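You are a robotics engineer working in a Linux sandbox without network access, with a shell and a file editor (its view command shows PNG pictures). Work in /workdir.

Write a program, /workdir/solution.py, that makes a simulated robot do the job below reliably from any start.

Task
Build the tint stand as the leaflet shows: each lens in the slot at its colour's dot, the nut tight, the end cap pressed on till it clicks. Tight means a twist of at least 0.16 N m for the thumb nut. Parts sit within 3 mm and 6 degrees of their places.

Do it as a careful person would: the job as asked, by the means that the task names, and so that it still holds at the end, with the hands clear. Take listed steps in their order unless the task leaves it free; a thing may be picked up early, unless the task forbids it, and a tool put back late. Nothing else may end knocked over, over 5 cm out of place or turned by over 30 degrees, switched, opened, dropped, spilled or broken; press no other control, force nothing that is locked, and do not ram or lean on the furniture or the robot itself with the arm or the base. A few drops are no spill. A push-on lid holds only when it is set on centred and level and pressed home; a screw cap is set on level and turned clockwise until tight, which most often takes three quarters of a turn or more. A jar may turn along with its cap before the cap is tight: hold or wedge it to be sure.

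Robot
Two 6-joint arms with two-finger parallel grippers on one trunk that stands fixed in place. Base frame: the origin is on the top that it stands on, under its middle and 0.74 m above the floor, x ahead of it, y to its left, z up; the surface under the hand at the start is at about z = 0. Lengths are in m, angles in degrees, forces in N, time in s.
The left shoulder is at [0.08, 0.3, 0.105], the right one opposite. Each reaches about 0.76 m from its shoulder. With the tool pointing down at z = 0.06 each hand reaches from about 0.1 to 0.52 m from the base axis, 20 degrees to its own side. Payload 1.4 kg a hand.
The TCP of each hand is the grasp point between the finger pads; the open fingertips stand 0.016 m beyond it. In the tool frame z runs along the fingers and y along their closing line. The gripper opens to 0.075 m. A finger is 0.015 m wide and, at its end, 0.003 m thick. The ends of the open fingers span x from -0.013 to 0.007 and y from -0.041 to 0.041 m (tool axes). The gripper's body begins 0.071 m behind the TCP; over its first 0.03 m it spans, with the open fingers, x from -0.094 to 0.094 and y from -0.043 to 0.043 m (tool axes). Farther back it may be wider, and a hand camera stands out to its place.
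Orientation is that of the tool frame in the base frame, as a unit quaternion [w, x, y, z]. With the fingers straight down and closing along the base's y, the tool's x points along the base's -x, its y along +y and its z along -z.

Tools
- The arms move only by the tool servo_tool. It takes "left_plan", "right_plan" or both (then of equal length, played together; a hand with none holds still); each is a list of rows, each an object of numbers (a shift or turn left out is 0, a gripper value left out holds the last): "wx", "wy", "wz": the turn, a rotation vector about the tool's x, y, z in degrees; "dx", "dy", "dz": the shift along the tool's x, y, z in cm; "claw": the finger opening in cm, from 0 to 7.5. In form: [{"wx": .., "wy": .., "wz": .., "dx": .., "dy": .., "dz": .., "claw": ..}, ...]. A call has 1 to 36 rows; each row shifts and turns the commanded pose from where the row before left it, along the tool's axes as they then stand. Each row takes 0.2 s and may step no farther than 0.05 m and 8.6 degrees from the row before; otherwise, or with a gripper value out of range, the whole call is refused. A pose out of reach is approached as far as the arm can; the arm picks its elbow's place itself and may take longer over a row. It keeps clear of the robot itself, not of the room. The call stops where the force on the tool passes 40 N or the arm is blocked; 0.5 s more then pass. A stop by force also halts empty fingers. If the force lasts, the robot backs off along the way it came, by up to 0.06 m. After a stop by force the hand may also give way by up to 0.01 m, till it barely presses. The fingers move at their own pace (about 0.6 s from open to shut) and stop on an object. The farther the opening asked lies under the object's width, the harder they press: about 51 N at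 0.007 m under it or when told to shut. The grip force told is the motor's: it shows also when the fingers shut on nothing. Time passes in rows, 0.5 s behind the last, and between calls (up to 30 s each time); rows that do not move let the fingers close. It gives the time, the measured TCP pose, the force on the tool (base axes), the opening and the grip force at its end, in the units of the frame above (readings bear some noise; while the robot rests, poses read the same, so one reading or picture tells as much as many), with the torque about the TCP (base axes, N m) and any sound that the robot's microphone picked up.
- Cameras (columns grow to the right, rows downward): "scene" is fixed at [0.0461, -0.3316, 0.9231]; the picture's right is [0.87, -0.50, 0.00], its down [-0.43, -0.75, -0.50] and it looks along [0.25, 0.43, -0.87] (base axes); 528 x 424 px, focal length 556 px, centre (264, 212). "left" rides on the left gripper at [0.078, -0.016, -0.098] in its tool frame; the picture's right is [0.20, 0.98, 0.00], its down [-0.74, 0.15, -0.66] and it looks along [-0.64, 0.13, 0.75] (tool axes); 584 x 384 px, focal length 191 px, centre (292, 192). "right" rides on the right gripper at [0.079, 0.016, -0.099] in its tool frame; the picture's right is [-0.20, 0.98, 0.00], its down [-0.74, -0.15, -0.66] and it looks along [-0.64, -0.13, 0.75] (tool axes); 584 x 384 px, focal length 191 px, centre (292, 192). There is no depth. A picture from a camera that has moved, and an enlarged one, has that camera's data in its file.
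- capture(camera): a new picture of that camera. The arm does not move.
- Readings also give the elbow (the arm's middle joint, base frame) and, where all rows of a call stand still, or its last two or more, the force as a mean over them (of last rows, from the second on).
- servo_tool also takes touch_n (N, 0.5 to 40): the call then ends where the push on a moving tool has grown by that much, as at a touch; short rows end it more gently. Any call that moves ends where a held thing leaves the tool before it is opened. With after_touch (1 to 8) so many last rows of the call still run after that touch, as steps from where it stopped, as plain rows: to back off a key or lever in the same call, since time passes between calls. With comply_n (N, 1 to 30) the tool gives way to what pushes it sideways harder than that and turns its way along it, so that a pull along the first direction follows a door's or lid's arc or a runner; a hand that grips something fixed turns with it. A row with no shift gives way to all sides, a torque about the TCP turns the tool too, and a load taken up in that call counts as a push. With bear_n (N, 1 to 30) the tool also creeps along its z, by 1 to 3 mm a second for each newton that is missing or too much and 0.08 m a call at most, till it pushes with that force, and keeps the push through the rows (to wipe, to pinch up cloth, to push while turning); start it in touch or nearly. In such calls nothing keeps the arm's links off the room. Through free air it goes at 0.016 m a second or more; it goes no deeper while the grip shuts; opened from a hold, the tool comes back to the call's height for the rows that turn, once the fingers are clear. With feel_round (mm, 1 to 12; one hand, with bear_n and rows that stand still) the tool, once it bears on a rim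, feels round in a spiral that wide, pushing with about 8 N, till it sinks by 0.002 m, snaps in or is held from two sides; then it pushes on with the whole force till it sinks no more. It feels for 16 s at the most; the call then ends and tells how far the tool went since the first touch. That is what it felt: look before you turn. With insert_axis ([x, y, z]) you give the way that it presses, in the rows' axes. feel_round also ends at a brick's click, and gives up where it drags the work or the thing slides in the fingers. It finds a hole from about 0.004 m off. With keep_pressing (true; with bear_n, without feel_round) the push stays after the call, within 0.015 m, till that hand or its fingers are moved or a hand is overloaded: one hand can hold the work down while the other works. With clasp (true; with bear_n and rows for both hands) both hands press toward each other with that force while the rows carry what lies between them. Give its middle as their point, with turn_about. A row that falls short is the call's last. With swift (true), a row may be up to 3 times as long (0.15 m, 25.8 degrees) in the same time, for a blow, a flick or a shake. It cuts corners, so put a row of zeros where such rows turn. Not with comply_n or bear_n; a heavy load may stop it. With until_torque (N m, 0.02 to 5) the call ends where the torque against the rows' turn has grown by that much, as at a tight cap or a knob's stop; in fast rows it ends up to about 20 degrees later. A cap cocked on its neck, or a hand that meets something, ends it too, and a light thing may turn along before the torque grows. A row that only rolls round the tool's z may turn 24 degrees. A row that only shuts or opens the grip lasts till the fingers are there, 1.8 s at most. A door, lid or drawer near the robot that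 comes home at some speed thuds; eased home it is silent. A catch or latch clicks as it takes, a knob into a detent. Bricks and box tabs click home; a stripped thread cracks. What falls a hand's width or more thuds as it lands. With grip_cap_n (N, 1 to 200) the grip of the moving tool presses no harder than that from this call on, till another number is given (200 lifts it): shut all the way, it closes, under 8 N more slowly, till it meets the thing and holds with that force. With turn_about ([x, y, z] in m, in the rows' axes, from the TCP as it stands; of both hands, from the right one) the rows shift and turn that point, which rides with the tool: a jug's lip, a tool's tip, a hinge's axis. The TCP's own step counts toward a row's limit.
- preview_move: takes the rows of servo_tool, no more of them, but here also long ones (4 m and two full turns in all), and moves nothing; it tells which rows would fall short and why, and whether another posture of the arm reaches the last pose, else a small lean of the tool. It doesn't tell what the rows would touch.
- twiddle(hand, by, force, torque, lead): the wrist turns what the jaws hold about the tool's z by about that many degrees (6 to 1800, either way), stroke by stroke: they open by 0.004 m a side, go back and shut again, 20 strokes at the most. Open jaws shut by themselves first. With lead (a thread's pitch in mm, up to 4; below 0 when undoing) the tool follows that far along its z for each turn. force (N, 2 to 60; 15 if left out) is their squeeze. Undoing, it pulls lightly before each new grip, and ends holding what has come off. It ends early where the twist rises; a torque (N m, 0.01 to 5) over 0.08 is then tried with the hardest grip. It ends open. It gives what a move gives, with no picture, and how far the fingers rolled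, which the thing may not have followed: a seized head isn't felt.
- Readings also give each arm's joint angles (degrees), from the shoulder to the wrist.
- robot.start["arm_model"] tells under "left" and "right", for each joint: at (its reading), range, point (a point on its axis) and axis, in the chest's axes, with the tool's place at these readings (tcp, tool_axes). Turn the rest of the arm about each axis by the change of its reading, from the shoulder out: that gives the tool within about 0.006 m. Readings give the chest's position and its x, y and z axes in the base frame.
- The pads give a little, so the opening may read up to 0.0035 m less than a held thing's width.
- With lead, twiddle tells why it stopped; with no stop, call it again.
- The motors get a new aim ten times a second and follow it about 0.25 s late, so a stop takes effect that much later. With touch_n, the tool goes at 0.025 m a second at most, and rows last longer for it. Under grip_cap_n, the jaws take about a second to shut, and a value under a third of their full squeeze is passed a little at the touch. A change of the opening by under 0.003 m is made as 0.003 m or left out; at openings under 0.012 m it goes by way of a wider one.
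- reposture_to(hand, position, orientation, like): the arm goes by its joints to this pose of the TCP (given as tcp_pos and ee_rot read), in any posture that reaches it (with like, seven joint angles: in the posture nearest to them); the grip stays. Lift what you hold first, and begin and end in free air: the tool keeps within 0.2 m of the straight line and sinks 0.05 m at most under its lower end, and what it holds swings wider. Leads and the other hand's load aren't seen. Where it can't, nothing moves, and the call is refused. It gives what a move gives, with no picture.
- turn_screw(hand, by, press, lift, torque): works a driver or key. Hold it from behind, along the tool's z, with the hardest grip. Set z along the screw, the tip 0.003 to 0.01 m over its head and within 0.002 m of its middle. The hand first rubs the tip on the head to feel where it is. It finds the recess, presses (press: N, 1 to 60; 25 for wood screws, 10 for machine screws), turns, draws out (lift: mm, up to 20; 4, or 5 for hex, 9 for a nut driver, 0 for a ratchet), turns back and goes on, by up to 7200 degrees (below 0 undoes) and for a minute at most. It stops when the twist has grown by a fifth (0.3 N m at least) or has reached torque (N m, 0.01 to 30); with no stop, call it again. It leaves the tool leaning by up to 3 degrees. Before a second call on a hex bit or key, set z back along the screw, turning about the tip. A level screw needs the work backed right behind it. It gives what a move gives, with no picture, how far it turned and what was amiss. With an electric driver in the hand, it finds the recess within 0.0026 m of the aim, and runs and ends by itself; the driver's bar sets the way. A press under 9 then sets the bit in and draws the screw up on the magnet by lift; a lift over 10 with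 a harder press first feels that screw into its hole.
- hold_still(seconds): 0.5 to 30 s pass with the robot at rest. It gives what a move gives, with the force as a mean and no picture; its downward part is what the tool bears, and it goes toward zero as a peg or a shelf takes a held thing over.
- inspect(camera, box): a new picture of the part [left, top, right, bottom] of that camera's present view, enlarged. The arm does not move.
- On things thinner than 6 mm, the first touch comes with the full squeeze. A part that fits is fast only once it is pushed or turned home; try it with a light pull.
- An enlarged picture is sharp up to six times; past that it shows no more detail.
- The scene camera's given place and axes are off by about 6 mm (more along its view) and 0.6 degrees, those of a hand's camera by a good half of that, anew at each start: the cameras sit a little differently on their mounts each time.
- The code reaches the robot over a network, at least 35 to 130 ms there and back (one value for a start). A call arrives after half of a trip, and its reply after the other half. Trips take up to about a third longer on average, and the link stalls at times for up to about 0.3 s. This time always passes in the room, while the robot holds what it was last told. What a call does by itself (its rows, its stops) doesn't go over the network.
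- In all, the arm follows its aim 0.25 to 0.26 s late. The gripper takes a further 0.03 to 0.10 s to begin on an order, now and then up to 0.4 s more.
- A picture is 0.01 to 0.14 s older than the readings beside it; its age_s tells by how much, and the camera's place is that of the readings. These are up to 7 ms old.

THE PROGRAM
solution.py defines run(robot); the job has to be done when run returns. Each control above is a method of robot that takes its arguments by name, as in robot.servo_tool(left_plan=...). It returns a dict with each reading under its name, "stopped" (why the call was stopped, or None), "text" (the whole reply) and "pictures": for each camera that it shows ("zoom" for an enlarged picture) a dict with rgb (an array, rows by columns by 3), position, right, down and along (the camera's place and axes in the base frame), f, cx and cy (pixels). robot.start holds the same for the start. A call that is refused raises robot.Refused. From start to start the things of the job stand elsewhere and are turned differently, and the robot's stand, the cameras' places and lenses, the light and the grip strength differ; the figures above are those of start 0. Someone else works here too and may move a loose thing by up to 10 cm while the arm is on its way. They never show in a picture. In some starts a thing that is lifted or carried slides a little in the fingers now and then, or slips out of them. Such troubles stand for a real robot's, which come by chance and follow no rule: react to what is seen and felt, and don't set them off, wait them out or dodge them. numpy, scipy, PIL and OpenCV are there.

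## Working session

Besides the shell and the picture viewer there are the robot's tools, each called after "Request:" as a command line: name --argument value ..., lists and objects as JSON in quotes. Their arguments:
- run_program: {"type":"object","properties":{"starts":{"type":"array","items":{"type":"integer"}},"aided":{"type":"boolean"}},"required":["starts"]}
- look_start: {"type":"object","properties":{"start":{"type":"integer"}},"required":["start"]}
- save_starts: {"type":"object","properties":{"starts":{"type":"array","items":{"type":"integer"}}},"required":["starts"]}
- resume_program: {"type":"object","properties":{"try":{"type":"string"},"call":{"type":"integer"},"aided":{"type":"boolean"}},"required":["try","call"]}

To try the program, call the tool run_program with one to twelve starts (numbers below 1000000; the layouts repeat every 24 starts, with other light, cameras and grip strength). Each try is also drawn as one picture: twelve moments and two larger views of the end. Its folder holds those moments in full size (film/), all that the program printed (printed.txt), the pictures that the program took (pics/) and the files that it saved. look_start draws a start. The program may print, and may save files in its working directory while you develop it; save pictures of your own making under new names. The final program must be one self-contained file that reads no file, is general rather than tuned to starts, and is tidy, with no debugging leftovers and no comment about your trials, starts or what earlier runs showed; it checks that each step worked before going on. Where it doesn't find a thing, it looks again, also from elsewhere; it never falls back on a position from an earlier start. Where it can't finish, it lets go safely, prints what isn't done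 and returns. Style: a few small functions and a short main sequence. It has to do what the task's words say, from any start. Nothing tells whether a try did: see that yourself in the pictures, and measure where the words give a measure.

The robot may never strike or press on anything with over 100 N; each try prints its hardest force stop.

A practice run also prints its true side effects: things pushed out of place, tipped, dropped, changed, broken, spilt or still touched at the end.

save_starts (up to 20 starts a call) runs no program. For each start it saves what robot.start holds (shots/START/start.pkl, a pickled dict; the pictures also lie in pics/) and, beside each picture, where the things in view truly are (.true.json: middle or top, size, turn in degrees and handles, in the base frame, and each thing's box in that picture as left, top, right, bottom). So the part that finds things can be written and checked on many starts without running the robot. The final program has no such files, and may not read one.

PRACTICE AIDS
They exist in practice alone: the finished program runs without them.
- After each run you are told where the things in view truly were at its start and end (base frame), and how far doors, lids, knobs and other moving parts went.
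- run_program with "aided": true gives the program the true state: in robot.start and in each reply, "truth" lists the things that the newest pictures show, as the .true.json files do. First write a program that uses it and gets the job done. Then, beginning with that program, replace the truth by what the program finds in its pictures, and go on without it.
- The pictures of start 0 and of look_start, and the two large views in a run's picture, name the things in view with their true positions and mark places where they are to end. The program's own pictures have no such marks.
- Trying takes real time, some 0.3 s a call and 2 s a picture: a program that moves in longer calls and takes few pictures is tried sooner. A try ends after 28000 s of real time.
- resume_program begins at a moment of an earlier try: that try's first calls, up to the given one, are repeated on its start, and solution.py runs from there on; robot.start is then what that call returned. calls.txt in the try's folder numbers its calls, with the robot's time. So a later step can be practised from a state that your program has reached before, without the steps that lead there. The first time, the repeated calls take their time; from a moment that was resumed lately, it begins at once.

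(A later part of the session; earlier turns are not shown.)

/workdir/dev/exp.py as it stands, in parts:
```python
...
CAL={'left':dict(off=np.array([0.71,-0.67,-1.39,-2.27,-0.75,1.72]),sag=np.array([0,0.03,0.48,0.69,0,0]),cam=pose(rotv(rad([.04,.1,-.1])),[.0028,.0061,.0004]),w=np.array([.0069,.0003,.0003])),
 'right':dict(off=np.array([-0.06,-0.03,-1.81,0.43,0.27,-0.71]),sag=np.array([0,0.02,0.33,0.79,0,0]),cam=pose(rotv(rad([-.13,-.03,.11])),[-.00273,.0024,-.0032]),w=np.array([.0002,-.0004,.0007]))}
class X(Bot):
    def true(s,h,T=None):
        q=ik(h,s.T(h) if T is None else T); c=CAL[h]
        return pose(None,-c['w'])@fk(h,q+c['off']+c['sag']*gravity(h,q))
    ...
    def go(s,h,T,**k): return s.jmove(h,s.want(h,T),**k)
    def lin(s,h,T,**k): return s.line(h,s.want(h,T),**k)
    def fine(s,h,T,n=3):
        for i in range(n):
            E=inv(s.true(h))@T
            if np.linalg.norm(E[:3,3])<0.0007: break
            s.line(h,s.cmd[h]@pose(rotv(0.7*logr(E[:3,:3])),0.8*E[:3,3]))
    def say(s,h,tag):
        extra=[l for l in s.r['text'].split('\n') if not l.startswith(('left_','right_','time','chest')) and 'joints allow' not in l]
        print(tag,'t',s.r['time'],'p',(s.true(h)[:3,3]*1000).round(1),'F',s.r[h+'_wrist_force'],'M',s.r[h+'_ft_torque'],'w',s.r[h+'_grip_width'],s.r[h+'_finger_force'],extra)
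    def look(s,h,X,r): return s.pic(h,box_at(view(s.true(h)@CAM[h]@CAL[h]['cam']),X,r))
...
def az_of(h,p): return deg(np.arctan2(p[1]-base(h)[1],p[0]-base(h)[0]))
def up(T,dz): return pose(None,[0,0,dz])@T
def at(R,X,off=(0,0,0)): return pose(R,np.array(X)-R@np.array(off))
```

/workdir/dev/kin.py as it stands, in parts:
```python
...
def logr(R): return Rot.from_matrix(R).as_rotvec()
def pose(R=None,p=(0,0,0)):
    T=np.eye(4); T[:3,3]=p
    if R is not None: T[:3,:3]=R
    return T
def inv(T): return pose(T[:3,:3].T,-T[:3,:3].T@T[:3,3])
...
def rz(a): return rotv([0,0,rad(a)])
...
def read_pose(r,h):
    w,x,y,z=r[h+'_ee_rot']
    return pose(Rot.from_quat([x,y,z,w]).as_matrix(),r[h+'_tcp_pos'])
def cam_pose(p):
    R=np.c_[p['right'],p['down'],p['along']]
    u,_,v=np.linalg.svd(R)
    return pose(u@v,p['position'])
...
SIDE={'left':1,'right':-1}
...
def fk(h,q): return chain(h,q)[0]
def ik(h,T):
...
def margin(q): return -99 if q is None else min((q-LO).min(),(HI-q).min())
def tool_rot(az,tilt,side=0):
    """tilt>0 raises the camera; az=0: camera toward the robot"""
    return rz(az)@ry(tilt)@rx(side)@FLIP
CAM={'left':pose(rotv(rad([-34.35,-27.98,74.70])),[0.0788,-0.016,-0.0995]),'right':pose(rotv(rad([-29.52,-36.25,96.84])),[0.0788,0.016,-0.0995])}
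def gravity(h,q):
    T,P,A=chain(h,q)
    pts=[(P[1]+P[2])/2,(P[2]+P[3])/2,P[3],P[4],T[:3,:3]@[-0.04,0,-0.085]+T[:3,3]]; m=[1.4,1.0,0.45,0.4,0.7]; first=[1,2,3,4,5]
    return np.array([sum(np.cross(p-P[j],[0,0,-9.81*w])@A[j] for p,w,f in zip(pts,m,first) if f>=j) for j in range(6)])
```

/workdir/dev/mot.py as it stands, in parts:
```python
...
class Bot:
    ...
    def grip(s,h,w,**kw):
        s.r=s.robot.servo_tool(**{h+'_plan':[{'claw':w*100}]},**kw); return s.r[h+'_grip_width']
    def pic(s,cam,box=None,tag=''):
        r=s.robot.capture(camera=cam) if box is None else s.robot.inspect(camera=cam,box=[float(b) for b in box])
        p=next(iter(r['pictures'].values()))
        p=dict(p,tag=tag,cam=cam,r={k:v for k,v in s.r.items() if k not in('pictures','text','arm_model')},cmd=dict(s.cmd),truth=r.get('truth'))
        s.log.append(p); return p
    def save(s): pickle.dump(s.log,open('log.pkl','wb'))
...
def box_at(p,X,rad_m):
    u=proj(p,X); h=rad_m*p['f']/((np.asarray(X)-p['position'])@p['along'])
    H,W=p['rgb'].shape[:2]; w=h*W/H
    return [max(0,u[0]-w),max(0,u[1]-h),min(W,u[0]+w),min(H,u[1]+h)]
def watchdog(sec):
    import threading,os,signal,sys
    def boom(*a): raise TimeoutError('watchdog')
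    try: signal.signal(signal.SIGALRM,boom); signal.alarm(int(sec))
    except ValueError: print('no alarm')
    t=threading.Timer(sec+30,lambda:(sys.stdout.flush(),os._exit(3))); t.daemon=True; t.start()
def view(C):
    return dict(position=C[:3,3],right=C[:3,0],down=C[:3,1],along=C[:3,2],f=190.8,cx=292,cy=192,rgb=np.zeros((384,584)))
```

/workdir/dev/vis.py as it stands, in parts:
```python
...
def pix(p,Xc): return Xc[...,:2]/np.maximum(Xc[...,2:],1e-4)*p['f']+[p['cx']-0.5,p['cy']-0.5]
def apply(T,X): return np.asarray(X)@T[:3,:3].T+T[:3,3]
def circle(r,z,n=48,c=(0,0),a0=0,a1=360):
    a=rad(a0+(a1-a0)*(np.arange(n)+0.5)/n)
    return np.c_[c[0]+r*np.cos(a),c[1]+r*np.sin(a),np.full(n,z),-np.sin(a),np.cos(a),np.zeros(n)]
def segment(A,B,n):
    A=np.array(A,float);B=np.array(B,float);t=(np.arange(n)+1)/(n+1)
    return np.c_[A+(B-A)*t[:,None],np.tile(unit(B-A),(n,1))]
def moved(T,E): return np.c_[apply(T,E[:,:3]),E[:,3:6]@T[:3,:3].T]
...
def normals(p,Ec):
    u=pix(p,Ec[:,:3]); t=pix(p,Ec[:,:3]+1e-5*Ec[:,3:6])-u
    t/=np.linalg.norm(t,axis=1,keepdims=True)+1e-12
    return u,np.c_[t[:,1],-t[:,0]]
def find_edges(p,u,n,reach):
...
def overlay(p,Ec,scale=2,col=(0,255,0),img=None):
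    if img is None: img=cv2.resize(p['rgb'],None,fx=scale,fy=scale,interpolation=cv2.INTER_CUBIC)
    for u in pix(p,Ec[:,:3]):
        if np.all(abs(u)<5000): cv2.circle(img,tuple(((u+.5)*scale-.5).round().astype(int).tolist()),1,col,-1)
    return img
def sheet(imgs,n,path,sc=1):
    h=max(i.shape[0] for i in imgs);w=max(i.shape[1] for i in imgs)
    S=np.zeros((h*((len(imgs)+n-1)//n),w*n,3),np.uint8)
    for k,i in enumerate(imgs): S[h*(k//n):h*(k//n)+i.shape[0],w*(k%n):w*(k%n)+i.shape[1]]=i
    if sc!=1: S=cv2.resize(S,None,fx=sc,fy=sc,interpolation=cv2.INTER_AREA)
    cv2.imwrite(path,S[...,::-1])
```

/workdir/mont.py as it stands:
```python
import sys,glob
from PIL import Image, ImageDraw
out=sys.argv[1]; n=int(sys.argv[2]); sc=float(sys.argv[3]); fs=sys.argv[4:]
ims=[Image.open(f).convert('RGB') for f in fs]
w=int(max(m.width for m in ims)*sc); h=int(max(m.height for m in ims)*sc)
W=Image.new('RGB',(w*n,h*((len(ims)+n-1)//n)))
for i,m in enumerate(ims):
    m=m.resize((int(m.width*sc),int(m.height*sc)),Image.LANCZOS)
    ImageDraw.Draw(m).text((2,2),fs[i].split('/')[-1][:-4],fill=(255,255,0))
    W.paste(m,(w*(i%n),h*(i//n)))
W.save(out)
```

Request:
run_program --starts '[0,2,8,9]'

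```text
start 0: the program ran to its end; ended at 35 s after 17 calls; force stops 0; side effects: none; picture: runs/011_start0/film.png
truly, at the start (base frame, m): spindle base middle [0.302, 0.169, 0.1], turned 143.0 degrees; foot collar middle [0.24, 0.038, 0.007], turned -78.0 degrees; sample lens middle [0.488, -0.188, 0.031], turned -88.0 degrees; sample lens middle [0.423, 0.321, 0.031], turned -65.0 degrees; sample lens middle [0.439, -0.131, 0.031], turned -88.0 degrees; sample lens middle [0.442, 0.394, 0.031], turned -65.0 degrees; sample lens middle [0.485, -0.072, 0.031], turned -88.0 degrees; sample lens middle [0.374, 0.427, 0.031], turned -65.0 degrees; sample lens middle [0.44, -0.189, 0.031], turned -88.0 degrees; sample lens middle [0.418, 0.447, 0.031], turned -65.0 degrees; large tier middle [0.157, 0.471, 0.015], turned 115.0 degrees; sample lens middle [0.437, -0.073, 0.031], turned -88.0 degrees; sample lens middle [0.398, 0.374, 0.031], turned -65.0 degrees; sample lens middle [0.466, 0.341, 0.031], turned -65.0 degrees; sample lens middle [0.487, -0.13, 0.031], turned -88.0 degrees; small tier middle [0.119, 0.084, 0.015], turned 65.0 degrees
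truly, at the end (base frame, m): spindle base middle [0.302, 0.169, 0.1], turned 143.0 degrees; foot collar middle [0.24, 0.038, 0.007], turned -78.0 degrees; sample lens middle [0.488, -0.188, 0.031], turned -88.0 degrees; sample lens middle [0.423, 0.321, 0.031], turned -65.0 degrees; sample lens middle [0.439, -0.131, 0.031], turned -88.0 degrees; sample lens middle [0.442, 0.394, 0.031], turned -65.0 degrees; sample lens middle [0.485, -0.072, 0.031], turned -88.0 degrees; sample lens middle [0.374, 0.427, 0.031], turned -65.0 degrees; sample lens middle [0.44, -0.189, 0.031], turned -88.0 degrees; sample lens middle [0.418, 0.447, 0.031], turned -65.0 degrees; large tier middle [0.157, 0.471, 0.015], turned 115.0 degrees; sample lens middle [0.437, -0.073, 0.031], turned -88.0 degrees; sample lens middle [0.398, 0.374, 0.031], turned -65.0 degrees; sample lens middle [0.466, 0.341, 0.031], turned -65.0 degrees; sample lens middle [0.487, -0.13, 0.031], turned -88.0 degrees; small tier middle [0.119, 0.084, 0.015], turned 65.0 degrees
start 364.2289733886719
end 392.3998656272888

start 2: the program ran to its end; ended at 37 s after 17 calls; force stops 0; side effects: none; picture: runs/011_start2/film.png
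truly, at the start (base frame, m): spindle base middle [0.177, 0.187, 0.1], turned 80.0 degrees; foot collar middle [0.232, 0.07, 0.007], turned -55.0 degrees; sample lens middle [0.498, -0.137, 0.031], turned -92.0 degrees; sample lens middle [0.4, 0.396, 0.031], turned -94.0 degrees; sample lens middle [0.452, -0.077, 0.031], turned -92.0 degrees; sample lens middle [0.452, 0.45, 0.031], turned -94.0 degrees; sample lens middle [0.503, -0.021, 0.031], turned -92.0 degrees; sample lens middle [0.408, 0.511, 0.031], turned -94.0 degrees; sample lens middle [0.45, -0.135, 0.031], turned -92.0 degrees; sample lens middle [0.456, 0.508, 0.031], turned -94.0 degrees; large tier middle [0.283, 0.43, 0.015], turned 94.0 degrees; sample lens middle [0.455, -0.019, 0.031], turned -92.0 degrees; sample lens middle [0.404, 0.453, 0.031], turned -94.0 degrees; sample lens middle [0.448, 0.392, 0.031], turned -94.0 degrees; sample lens middle [0.5, -0.079, 0.031], turned -92.0 degrees; small tier middle [0.43, 0.147, 0.015], turned -129.0 degrees
truly, at the end (base frame, m): spindle base middle [0.177, 0.187, 0.1], turned 80.0 degrees; foot collar middle [0.232, 0.07, 0.007], turned -55.0 degrees; sample lens middle [0.498, -0.137, 0.031], turned -92.0 degrees; sample lens middle [0.4, 0.396, 0.031], turned -94.0 degrees; sample lens middle [0.452, -0.077, 0.031], turned -92.0 degrees; sample lens middle [0.452, 0.45, 0.031], turned -94.0 degrees; sample lens middle [0.503, -0.021, 0.031], turned -92.0 degrees; sample lens middle [0.408, 0.511, 0.031], turned -94.0 degrees; sample lens middle [0.45, -0.135, 0.031], turned -92.0 degrees; sample lens middle [0.456, 0.508, 0.031], turned -94.0 degrees; large tier middle [0.283, 0.43, 0.015], turned 94.0 degrees; sample lens middle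 [0.455, -0.019, 0.031], turned -92.0 degrees; sample lens middle [0.404, 0.453, 0.031], turned -94.0 degrees; sample lens middle [0.448, 0.392, 0.031], turned -94.0 degrees; sample lens middle [0.5, -0.079, 0.031], turned -92.0 degrees; small tier middle [0.43, 0.147, 0.015], turned -129.0 degrees
start 369.2771363258362
end 399.657329082489

start 8: the program ran to its end; ended at 38 s after 17 calls; force stops 0; side effects: none; picture: runs/011_start8/film.png
truly, at the start (base frame, m): spindle base middle [0.317, 0.211, 0.1], turned -124.0 degrees; foot collar middle [0.444, 0.258, 0.007], turned -138.0 degrees; sample lens middle [0.528, -0.069, 0.031], turned -77.0 degrees; sample lens middle [0.335, 0.481, 0.031], turned -115.0 degrees; sample lens middle [0.467, -0.023, 0.031], turned -77.0 degrees; sample lens middle [0.402, 0.513, 0.031], turned -115.0 degrees; sample lens middle [0.501, 0.044, 0.031], turned -77.0 degrees; sample lens middle [0.383, 0.586, 0.031], turned -115.0 degrees; sample lens middle [0.481, -0.08, 0.031], turned -77.0 degrees; sample lens middle [0.427, 0.566, 0.031], turned -115.0 degrees; large tier middle [0.159, 0.534, 0.015], turned 165.0 degrees; sample lens middle [0.454, 0.033, 0.031], turned -77.0 degrees; sample lens middle [0.359, 0.533, 0.031], turned -115.0 degrees; sample lens middle [0.378, 0.461, 0.031], turned -115.0 degrees; sample lens middle [0.514, -0.012, 0.031], turned -77.0 degrees; small tier middle [0.255, -0.008, 0.015], turned 79.0 degrees
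truly, at the end (base frame, m): spindle base middle [0.317, 0.211, 0.1], turned -124.0 degrees; foot collar middle [0.444, 0.258, 0.007], turned -138.0 degrees; sample lens middle [0.528, -0.069, 0.031], turned -77.0 degrees; sample lens middle [0.335, 0.481, 0.031], turned -115.0 degrees; sample lens middle [0.467, -0.023, 0.031], turned -77.0 degrees; sample lens middle [0.501, 0.044, 0.031], turned -77.0 degrees; sample lens middle [0.481, -0.08, 0.031], turned -77.0 degrees; large tier middle [0.159, 0.534, 0.015], turned 165.0 degrees; sample lens middle [0.454, 0.033, 0.031], turned -77.0 degrees; sample lens middle [0.359, 0.533, 0.031], turned -115.0 degrees; sample lens middle [0.378, 0.461, 0.031], turned -115.0 degrees; sample lens middle [0.514, -0.012, 0.031], turned -77.0 degrees; small tier middle [0.255, -0.008, 0.015], turned 79.0 degrees; tier spacer middle [0.349, -0.07, 0.014], turned -30.0 degrees; tier spacer middle [0.481, 0.129, 0.014], turned 159.0 degrees; name drum middle [0.451, 0.653, 0.013], turned 180.0 degrees
start 365.7672131061554
end 394.58546352386475

start 9: the program ran to its end; ended at 35 s after 17 calls; force stops 0; side effects: none; picture: runs/011_start9/film.png
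truly, at the start (base frame, m): spindle base middle [0.442, -0.181, 0.1], turned -167.0 degrees; foot collar middle [0.61, -0.396, 0.007], turned 126.0 degrees; sample lens middle [0.438, -0.439, 0.031], turned -89.0 degrees; sample lens middle [0.393, 0.162, 0.031], turned -90.0 degrees; sample lens middle [0.389, -0.382, 0.031], turned -89.0 degrees; sample lens middle [0.441, 0.221, 0.031], turned -90.0 degrees; sample lens middle [0.436, -0.323, 0.031], turned -89.0 degrees; sample lens middle [0.393, 0.278, 0.031], turned -90.0 degrees; sample lens middle [0.39, -0.44, 0.031], turned -89.0 degrees; sample lens middle [0.441, 0.279, 0.031], turned -90.0 degrees; large tier middle [0.252, 0.135, 0.015], turned -68.0 degrees; sample lens middle [0.388, -0.324, 0.031], turned -89.0 degrees; sample lens middle [0.393, 0.22, 0.031], turned -90.0 degrees; sample lens middle [0.441, 0.163, 0.031], turned -90.0 degrees; sample lens middle [0.437, -0.381, 0.031], turned -89.0 degrees; small tier middle [0.163, -0.091, 0.015], turned -62.0 degrees
truly, at the end (base frame, m): spindle base middle [0.442, -0.181, 0.1], turned -167.0 degrees; foot collar middle [0.61, -0.396, 0.007], turned 126.0 degrees; sample lens middle [0.438, -0.439, 0.031], turned -89.0 degrees; sample lens middle [0.393, 0.162, 0.031], turned -90.0 degrees; sample lens middle [0.389, -0.382, 0.031], turned -89.0 degrees; sample lens middle [0.441, 0.221, 0.031], turned -90.0 degrees; sample lens middle [0.436, -0.323, 0.031], turned -89.0 degrees; sample lens middle [0.393, 0.278, 0.031], turned -90.0 degrees; sample lens middle [0.39, -0.44, 0.031], turned -89.0 degrees; sample lens middle [0.441, 0.279, 0.031], turned -90.0 degrees; large tier middle [0.252, 0.135, 0.015], turned -68.0 degrees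; sample lens middle [0.388, -0.324, 0.031], turned -89.0 degrees; sample lens middle [0.393, 0.22, 0.031], turned -90.0 degrees; sample lens middle [0.441, 0.163, 0.031], turned -90.0 degrees; sample lens middle [0.437, -0.381, 0.031], turned -89.0 degrees; small tier middle [0.163, -0.091, 0.015], turned -62.0 degrees
start 363.1264886856079
end 394.44918036460876
```

```bash
cd /workdir; cat runs/01[1-4]*/printed.txt; python3 mont.py pics/m2.png 3 1 $(ls runs/*_start9/pics/*.png | grep -v 006_start | grep -v 000_ | head -6)
```

```text
start 364.2289733886719
end 392.3998656272888
start 369.2771363258362
end 399.657329082489
start 365.7672131061554
end 394.58546352386475
start 363.1264886856079
end 394.44918036460876
```

View /workdir/pics/m2.png

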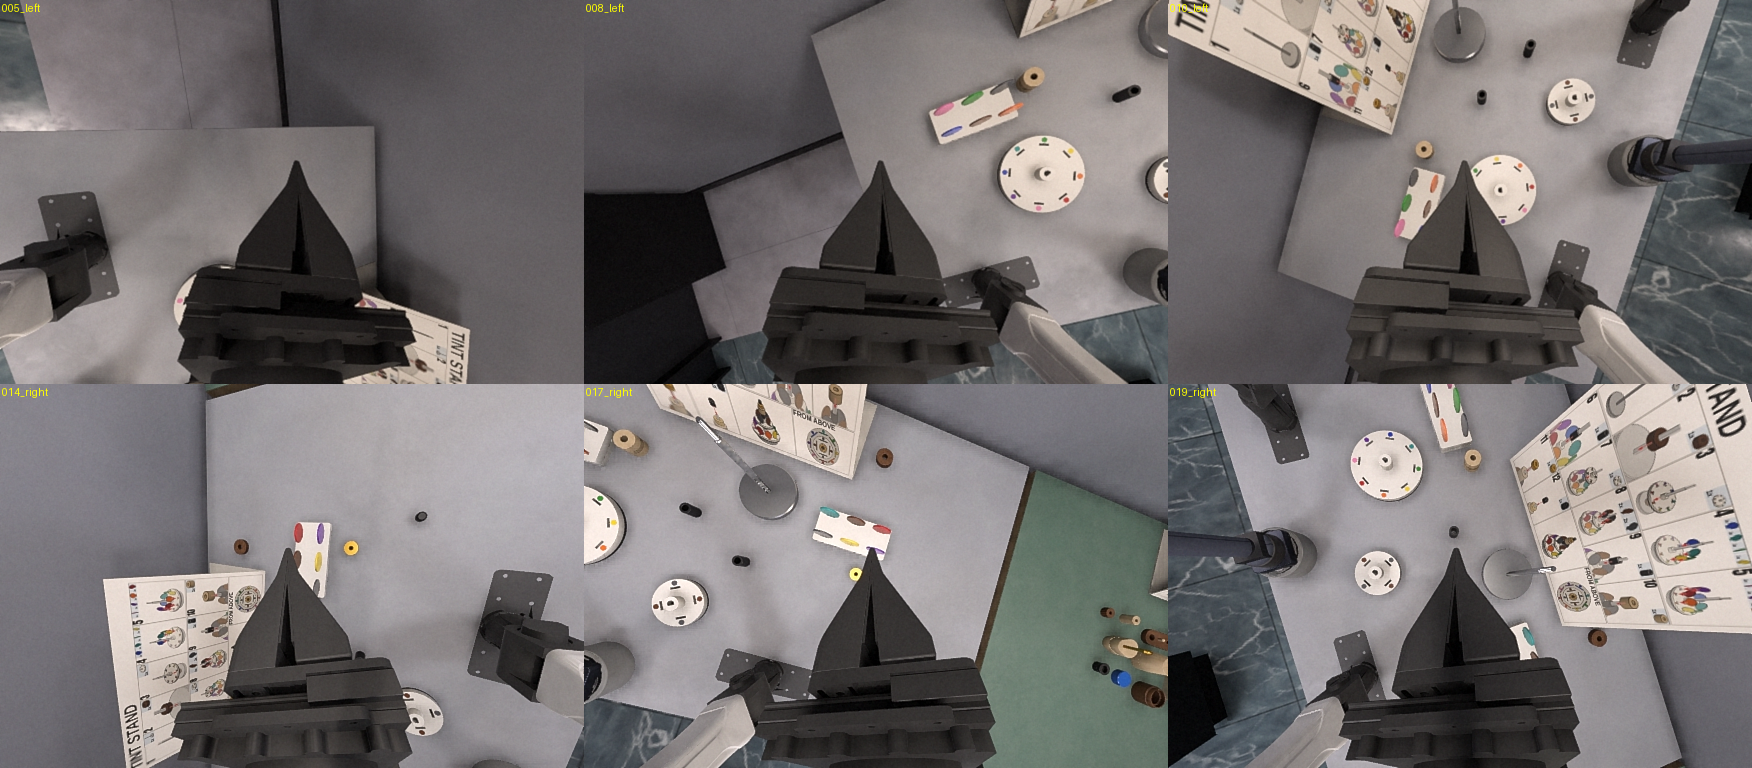

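```bash
cd /workdir
cat > solution.py <<'E'
import sys; sys.path.insert(0,'/workdir/dev')
from exp import *
def run(robot):
    watchdog(400)
    b=X(robot); sc=robot.start['pictures']['scene']; h='right'
    def views(h,name,P,r,opts):
        for az,tilt,d in opts:
            R=tool_rot(az_of(h,P)+az,tilt); G=at(R,P,(0.0,0,d))
            if margin(ik(h,G))<3: print('skip',name,az); continue
            b.go(h,G); b.look(h,P,r); b.log[-1]['tag']=name
    try:
        b.grip(h,0.075); b.pic(h,[205,120,385,238],tag='fingers'); b.pic('left',[205,120,385,238],tag='fingers')
        views(h,'cap',np.array([0.335,-0.307,0.009]),0.03,[(0,-10,0.075),(-80,20,0.085)])
        views(h,'nut',np.array([0.342,-0.368,0.008]),0.03,[(-80,20,0.085),(0,-10,0.075)])
        views(h,'collar',np.array([0.562,-0.278,0.007]),0.035,[(0,-25,0.11)])
        views(h,'spacer',np.array([0.379,-0.09,0.014]),0.03,[(-10,-10,0.08),(70,20,0.08)])
        b.go('left',pose(tool_rot(-25,-25),[0.4,0.2,0.2]))
        views('left','drum',np.array([0.431,0.095,0.013]),0.035,[(0,-15,0.08),(50,0,0.08)])
        b.go('left',pose(tool_rot(-25,-25),[0.38,0.2,0.2]))
        P=np.array([0.399,-0.243,0.036]); G=pose(tool_rot(90,0),P+[0,0,0.018])
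        b.go(h,up(G,0.06),claw=0.02); b.look(h,P,0.05); b.log[-1]['tag']='lens'; b.lin(h,G,step=0.015); b.fine(h,G); b.grip(h,0,grip_cap_n=25); b.say(h,'lens')
        b.lin(h,up(G,0.06),step=0.015); b.pic(h,box_at(view(b.true(h)@CAM[h]),b.true(h)[:3,3]-[0,0,0.018],0.02),tag='heldlens')
        G=pose(tool_rot(0,0),[0.36,-0.07,0.11]); b.go(h,G)
        C=pose(tool_rot(-90,-45),[0.36,0.06,0.14]); print(ik('left',C))
        C=pose(tool_rot(-50,-45),[0.40,0.07,0.15]); b.go('left',C)
        b.look('left',np.array([0.36,-0.07,0.09]),0.035);b.log[-1]['tag']='side'; b.look('left',np.array([0.36,-0.07,0.15]),0.09);b.log[-1]['tag']='side'
        b.go(h,pose(tool_rot(100,0),[0.36,-0.07,0.11])); b.look('left',np.array([0.36,-0.07,0.15]),0.09);b.log[-1]['tag']='side'
        S={}
        for p in b.log:
            for t in p['truth'] or []: S[t['name']]=t['size']
        print(S)
    finally: b.save()
E
```

```text
(no output)
```

Request:
run_program --starts '[11]' --aided true

```text
start 11: the program ran to its end; ended at 35 s after 34 calls; force stops 0; side effects: ts grey0 is still touched; picture: runs/012_start11/film.png
truly, at the start (base frame, m): spindle base middle [0.198, -0.064, 0.1], turned 13.0 degrees; foot collar middle [0.562, -0.278, 0.007], turned 144.0 degrees; sample lens middle [0.447, -0.359, 0.031], turned -90.0 degrees; sample lens middle [0.422, 0.254, 0.031], turned -103.0 degrees; sample lens middle [0.399, -0.301, 0.031], turned -90.0 degrees; sample lens middle [0.482, 0.299, 0.031], turned -103.0 degrees; sample lens middle [0.447, -0.243, 0.031], turned -90.0 degrees; sample lens middle [0.449, 0.367, 0.031], turned -103.0 degrees; sample lens middle [0.399, -0.359, 0.031], turned -90.0 degrees; sample lens middle [0.496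, 0.356, 0.031], turned -103.0 degrees; large tier middle [0.216, 0.155, 0.015], turned -27.0 degrees; sample lens middle [0.399, -0.243, 0.031], turned -90.0 degrees; sample lens middle [0.436, 0.31, 0.031], turned -103.0 degrees; sample lens middle [0.469, 0.243, 0.031], turned -103.0 degrees; sample lens middle [0.447, -0.301, 0.031], turned -90.0 degrees; small tier middle [0.23, -0.33, 0.015], turned -124.0 degrees
truly, at the end (base frame, m): spindle base middle [0.198, -0.064, 0.1], turned 13.0 degrees; foot collar middle [0.562, -0.278, 0.007], turned 144.0 degrees; sample lens middle [0.447, -0.359, 0.031], turned -91.0 degrees; sample lens middle [0.422, 0.254, 0.031], turned -103.0 degrees; sample lens middle [0.4, -0.3, 0.031], turned -91.0 degrees; sample lens middle [0.482, 0.299, 0.031], turned -103.0 degrees; sample lens middle [0.449, -0.243, 0.031], turned -91.0 degrees; sample lens middle [0.449, 0.367, 0.031], turned -103.0 degrees; sample lens middle [0.399, -0.358, 0.031], turned -91.0 degrees; sample lens middle [0.496, 0.356, 0.031], turned -103.0 degrees; large tier middle [0.216, 0.155, 0.015], turned -27.0 degrees; sample lens middle [0.355, -0.081, 0.086], turned -103.0 degrees; sample lens middle [0.436, 0.31, 0.031], turned -103.0 degrees; sample lens middle [0.469, 0.243, 0.031], turned -103.0 degrees; sample lens middle [0.448, -0.301, 0.031], turned -91.0 degrees; small tier middle [0.23, -0.33, 0.015], turned -124.0 degrees
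skip spacer 70
skip drum 50
lens t 25.5 p [ 398.8 -242.6   53. ] F [-0.2, 0.8, -0.4] M [-0.05, -0.03, -0.07] w 0.0032 28.4 []
[-27.1112   7.473   98.7386  49.2887 -39.0068 -54.0941]
  STOP None ['right hand out of reach, approached as far as the arm can: row 11 (row 11: the arm would meet the other arm; short by 0.002 m and 7.0 degrees)']
{'spindle base': [0.12, 0.12, 0.199], 'foot collar': [0.04, 0.04, 0.014], 'sample lens': [0.042, 0.004, 0.05], 'large tier': [0.156, 0.156, 0.03], 'small tier': [0.096, 0.096, 0.03]}
```

```bash
cd /workdir; python3 mont.py pics/m2.png 4 0.8 $(ls runs/012_start11/pics/*.png | grep -v 000_ | head -16)
```

```text
(no output)
```

View /workdir/pics/m2.png

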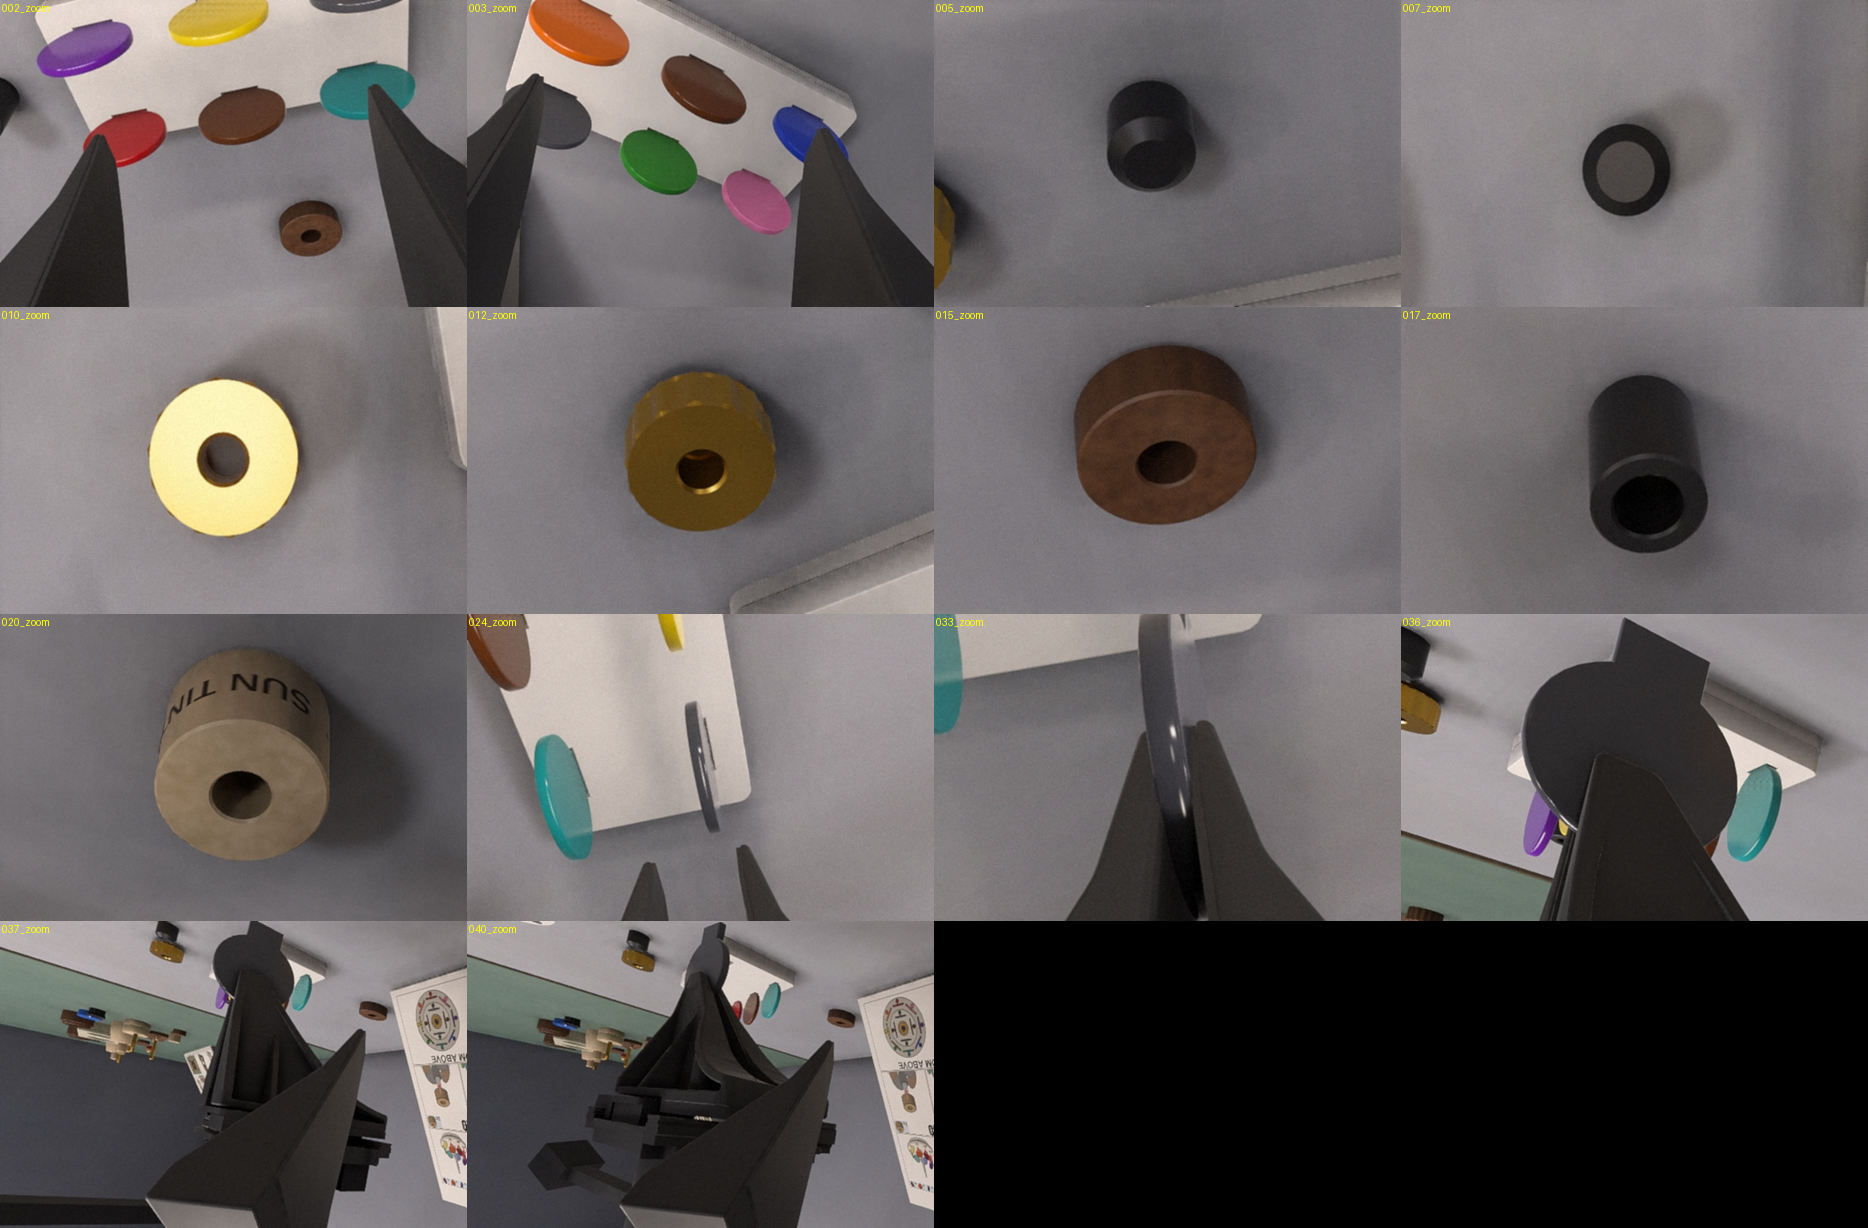

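```bash
cd /workdir/dev; cat > dims.py <<'E'
from vis import *
from exp import CAL,gravity
import pickle,sys
from scipy.optimize import least_squares
np.set_printoptions(precision=2,suppress=True,linewidth=170)
L=pickle.load(open('/workdir/runs/012_start11/log.pkl','rb'))
def truecam(p):
    h=p['cam'];c=CAL[h];q=ik(h,cam_pose(p)@inv(CAM[h]))
    return pose(None,-c['w'])@fk(h,q+c['off']+c['sag']*gravity(h,q))@CAM[h]@c['cam']
def cyl(d,eye,a0=None):
    r,h,ri,c=d; az=deg(np.arctan2(eye[1],eye[0])); dist=np.hypot(eye[0],eye[1])
    E=[circle(r-c,h,30),circle(ri,h,16)]
    if dist>0.04:
        a=deg(np.arccos(r/dist))
        E+=[circle(r,0,14,a0=az-a,a1=az+a)]+[segment(rz(az+s*a)@[r,0,0],rz(az+s*a)@[r,0,h-c],6) for s in(1,-1)]
    return np.vstack(E)
ims=[]
for name,X,d in [('cap',[0.335,-0.307],[.009,.018,.006,.003]),('nut',[0.342,-0.368],[.0143,.015,.0048,0]),('collar',[0.562,-0.278],[.02,.014,.0065,0]),('spacer',[0.379,-0.09],[.0105,.028,.0066,0]),('drum',[0.431,0.095],[.018,.026,.0066,0])]:
    P=[p for p in L if p['tag']==name]; Cs=[truecam(p) for p in P]; d=np.array(d); xy=np.tile(X,(len(P),1))*1.
    def E(x,i):
        T=pose(None,[x[3+2*i],x[4+2*i],0]); return moved(inv(Cs[i])@T,cyl([x[0],x[1],x[0]-d[3] if name=='cap' else x[2],d[3] if name!='cap' else x[2]/2],apply(inv(T),Cs[i][:3,3])))
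    x=np.r_[d[:3],xy.ravel()]
    for k,r in enumerate([25,25,15,10,6,3,3]):
        F=[]
        for i,p in enumerate(P):
            u,n=normals(p,E(x,i)); dd,g=find_edges(p,u,n,r); F.append((u+n*dd[:,None],n,np.minimum(g/4,1)))
        x0=x.copy()
        x=least_squares(lambda x:np.concatenate([w*((pix(p,E(x,i)[:,:3])-t)*n).sum(1) for i,(p,(t,n,w)) in enumerate(zip(P,F))]+[(x-x0)[:3]*(1e5 if k<2 else 1e2)]),x,loss='soft_l1',f_scale=r/6,x_scale=1e-3).x
    print(name,x*1000)
    ims+=[overlay(p,E(x,i),1)[40:340,140:440] for i,p in enumerate(P)]
# fingers: back-project silhouettes on plane x=0.006
for p in [p for p in L if p['tag']=='fingers']:
    h=p['cam'];C=CAM[h]@CAL[h]['cam']
    g=cv2.GaussianBlur(p['rgb'],(0,0),1).astype(float).max(2); m=(g<62).astype(np.uint8)
    k,lb,st,_=cv2.connectedComponentsWithStats(cv2.morphologyEx(m,cv2.MORPH_OPEN,np.ones((3,3))))
    for i in np.argsort(-st[1:,4])[:2]+1:
        cn=cv2.findContours((lb==i).astype(np.uint8),cv2.RETR_EXTERNAL,cv2.CHAIN_APPROX_NONE)[0][0]; u=cv2.approxPolyDP(cn,1.5,True)[:,0]+0.5
        dd=np.c_[(u-[p['cx'],p['cy']])/p['f'],np.ones(len(u))]@C[:3,:3].T; X=C[:3,3]+dd*((0.006-C[0,3])/dd[:,:1])
        print(h,p['r'][h+'_grip_width'],(X[:,1:]*1000).round(1).tolist())
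sheet(ims,7,'/workdir/pics/m2.png',0.8)
E
python3 dims.py
```

```text
cap [   9.54   14.31    5.92  337.26 -309.59  332.78 -309.36]
nut [  14.3    11.37    5.06  341.27 -368.48  343.06 -369.25]
collar [  19.72   12.74    6.45  557.4  -278.03]
spacer [ 11.04  27.05   6.64 378.96 -89.05]
drum [ 19.01  24.93   6.53 430.44  98.02]
right 0.075 [[-37.9, 12.8], [-40.1, 13.8], [-45.4, -13.4], [-53.4, -31.5], [-50.4, -39.7], [-49.7, -40.0], [-50.0, -40.5], [-48.9, -43.5], [-44.1, -44.2], [-44.3, -43.2], [-43.4, -43.7], [-43.4, -44.3], [-20.9, -47.6], [-25.7, -25.2], [-30.8, -4.6], [-32.7, 1.3]]
right 0.075 [[38.7, 14.5], [37.7, 13.6], [37.2, 8.5], [37.3, -2.3], [36.8, -4.9], [37.4, -5.8], [37.1, -8.3], [37.7, -9.1], [36.7, -10.1], [35.7, -13.5], [35.2, -12.5], [34.7, -12.6], [34.5, -11.7], [34.0, -11.8], [33.7, -13.0], [34.4, -12.9], [34.6, -13.5], [33.5, -13.8], [32.9, -15.7], [33.3, -16.1], [32.7, -17.4], [33.1, -17.8], [32.7, -18.3], [31.7, -24.5], [29.2, -54.9], [37.7, -56.1], [49.2, -23.6], [44.5, -12.3], [40.0, 12.8]]
left 0.075 [[38.1, 9.9], [37.2, 3.3], [37.8, 2.8], [35.7, 2.5], [34.6, 0.5], [33.5, 0.5], [30.8, -6.2], [29.1, -13.1], [27.7, -15.5], [26.8, -22.0], [24.7, -29.7], [20.2, -50.7], [49.4, -46.4], [53.7, -35.8], [44.8, -14.7], [40.3, 10.2], [39.7, 10.8]]
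left 0.075 [[-38.5, 11.5], [-39.6, 10.7], [-44.5, -15.1], [-46.0, -18.5], [-32.8, -58.4], [-28.0, -57.7], [-29.4, -46.2], [-29.5, -41.4], [-29.1, -41.8], [-25.8, -56.8], [-25.5, -57.4], [-22.8, -57.0], [-23.4, -55.1], [-23.9, -54.9], [-24.1, -53.3], [-24.5, -53.0], [-24.5, -52.6], [-25.4, -51.6], [-26.1, -50.0], [-29.3, -37.7], [-29.8, -36.8], [-32.5, -17.5], [-32.3, -16.3], [-33.3, -7.9], [-34.8, -0.5], [-35.5, 0.8], [-35.0, 1.3], [-36.3, 6.2], [-33.7, 5.6], [-31.6, 4.0], [-27.8, 3.4], [-28.1, 4.4], [-36.5, 7.7], [-36.4, 6.6], [-36.9, 7.2], [-37.5, 10.2]]
```

View /workdir/pics/m2.png

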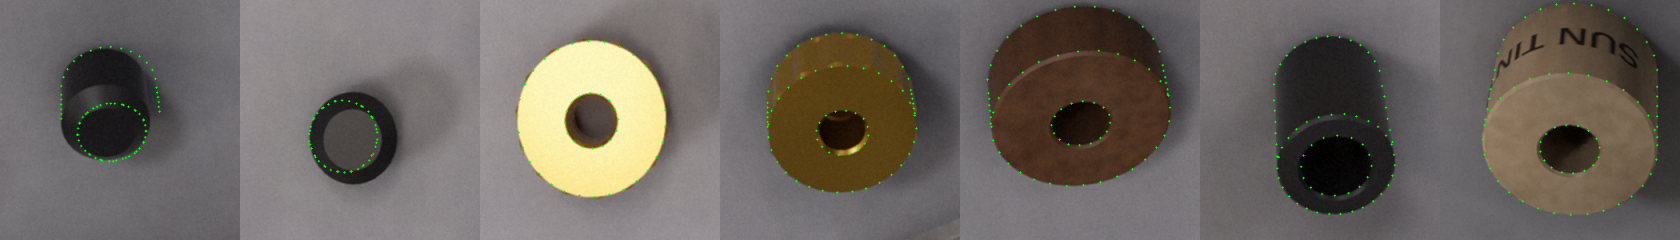

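```bash
cd /workdir; python3 - <<'E'
from PIL import Image
import glob
def c(f,box,s): 
    m=Image.open(f).convert('RGB').crop(box); return m.resize((int(m.width*s),int(m.height*s)),Image.BICUBIC)
ims=[c('runs/012_start11/pics/037_zoom.png',(175,0,255,70),5),c('runs/012_start11/pics/040_zoom.png',(180,0,260,70),5),c('runs/010_start11/pics/021_zoom.png',(230,0,360,170),2.2),c('runs/010_start11/pics/034_zoom.png',(200,70,350,280),1.8),c('runs/009_start11/pics/019_zoom.png',(240,10,350,210),1.9)]
W=Image.new('RGB',(sum(i.width for i in ims),380));x=0
for i in ims: W.paste(i,(x,0)); x+=i.width
W.save('pics/m2.png')
E
```

```text
(no output)
```

View /workdir/pics/m2.png

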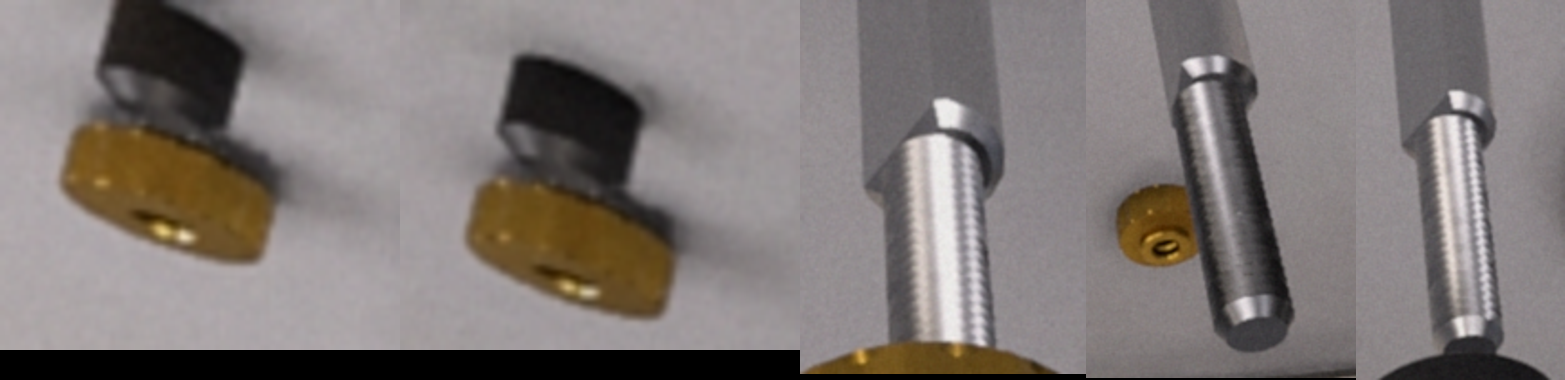

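Request:
run_program --starts '[1]'

```text
start 1: the program ran to its end; ended at 33 s after 34 calls; force stops 0; side effects: none; picture: runs/013_start1/film.png
truly, at the start (base frame, m): spindle base middle [0.35, -0.125, 0.1], turned 56.0 degrees; foot collar middle [0.366, 0.015, 0.007], turned -4.0 degrees; sample lens middle [0.468, -0.404, 0.031], turned -113.0 degrees; sample lens middle [0.44, 0.039, 0.031], turned -86.0 degrees; sample lens middle [0.446, -0.332, 0.031], turned -113.0 degrees; sample lens middle [0.484, 0.1, 0.031], turned -86.0 degrees; sample lens middle [0.512, -0.297, 0.031], turned -113.0 degrees; sample lens middle [0.432, 0.154, 0.031], turned -86.0 degrees; sample lens middle [0.423, -0.386, 0.031], turned -113.0 degrees; sample lens middle [0.48, 0.158, 0.031], turned -86.0 degrees; large tier middle [0.249, 0.206, 0.015], turned -17.0 degrees; sample lens middle [0.468, -0.279, 0.031], turned -113.0 degrees; sample lens middle [0.436, 0.096, 0.031], turned -86.0 degrees; sample lens middle [0.488, 0.042, 0.031], turned -86.0 degrees; sample lens middle [0.49, -0.351, 0.031], turned -113.0 degrees; small tier middle [0.18, -0.348, 0.015], turned 78.0 degrees
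truly, at the end (base frame, m): spindle base middle [0.35, -0.125, 0.1], turned 56.0 degrees; foot collar middle [0.366, 0.015, 0.007], turned -4.0 degrees; sample lens middle [0.468, -0.404, 0.031], turned -113.0 degrees; sample lens middle [0.44, 0.039, 0.031], turned -86.0 degrees; sample lens middle [0.446, -0.332, 0.031], turned -113.0 degrees; sample lens middle [0.484, 0.1, 0.031], turned -86.0 degrees; sample lens middle [0.512, -0.297, 0.031], turned -113.0 degrees; sample lens middle [0.432, 0.154, 0.031], turned -86.0 degrees; sample lens middle [0.423, -0.386, 0.031], turned -113.0 degrees; sample lens middle [0.48, 0.158, 0.031], turned -86.0 degrees; large tier middle [0.249, 0.206, 0.015], turned -17.0 degrees; sample lens middle [0.468, -0.279, 0.031], turned -113.0 degrees; sample lens middle [0.436, 0.096, 0.031], turned -86.0 degrees; sample lens middle [0.488, 0.042, 0.031], turned -86.0 degrees; sample lens middle [0.49, -0.351, 0.031], turned -113.0 degrees; small tier middle [0.18, -0.348, 0.015], turned 78.0 degrees
skip spacer 70
skip drum 50
lens t 24.3 p [ 399.  -242.4   51.9] F [4.3, 1.2, 0.4] M [-0.02, 0.04, -0.04] w 0.0007 0.0 []
[-27.1112   7.473   98.7386  49.2887 -39.0068 -54.0941]
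  STOP None ['right hand out of reach, approached as far as the arm can: row 11 (row 11: the arm would meet the other arm; short by 0.002 m and 6.0 degrees)']
{}
```

```bash
cd /workdir/dev
python3 - <<'E'
from kin import *
import pickle
np.set_printoptions(precision=2,suppress=True,linewidth=170)
L=pickle.load(open('/workdir/runs/008_start11/log.pkl','rb'))[2:]
for h in SIDE:
    P=[p for p in L if p['cam']==h]
    Qc=np.array([ik(h,p['cmd'][h]) for p in P]); Q=np.array([ik(h,read_pose(p['r'],h)) for p in P]); Qp=np.array([ik(h,cam_pose(p)@inv(CAM[h])) for p in P])
    d=np.sign(np.diff(Qc,axis=0)); e=(Qc-Q)[1:]
    for s in (1,-1): print(h,s,np.array([e[d[:,j]==s,j].mean() for j in range(6)]),np.array([e[d[:,j]==s,j].std() for j in range(6)]))
    M=np.array([inv(read_pose(p['r'],h))@cam_pose(p) for p in P]); print(M[:,:3,3].mean(0)*1000,M[:,:3,3].std(0)*1000,np.mean([deg(logr(m[:3,:3])) for m in M],0))
E
```

```text
left 1 [0.02 0.15 0.37 0.46 0.83 1.41] [0.17 0.17 0.28 0.32 0.41 0.5 ]
left -1 [-0.14 -0.23 -0.1  -0.69 -0.74 -1.51] [0.18 0.18 0.24 0.51 0.37 0.71]
[ 79.06 -16.25 -99.98] [0.45 1.11 0.44] [-34.28 -27.96  74.81]
right 1 [0.01 0.24 0.14 0.59 0.94 1.45] [0.13 0.29 0.2  0.32 0.48 0.54]
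right -1 [-0.1  -0.12 -0.31 -0.7  -0.87 -1.42] [0.17 0.21 0.39 0.51 0.34 0.35]
[ 79.04  15.96 -99.17] [1.19 1.88 0.54] [-29.53 -36.26  96.8 ]
```

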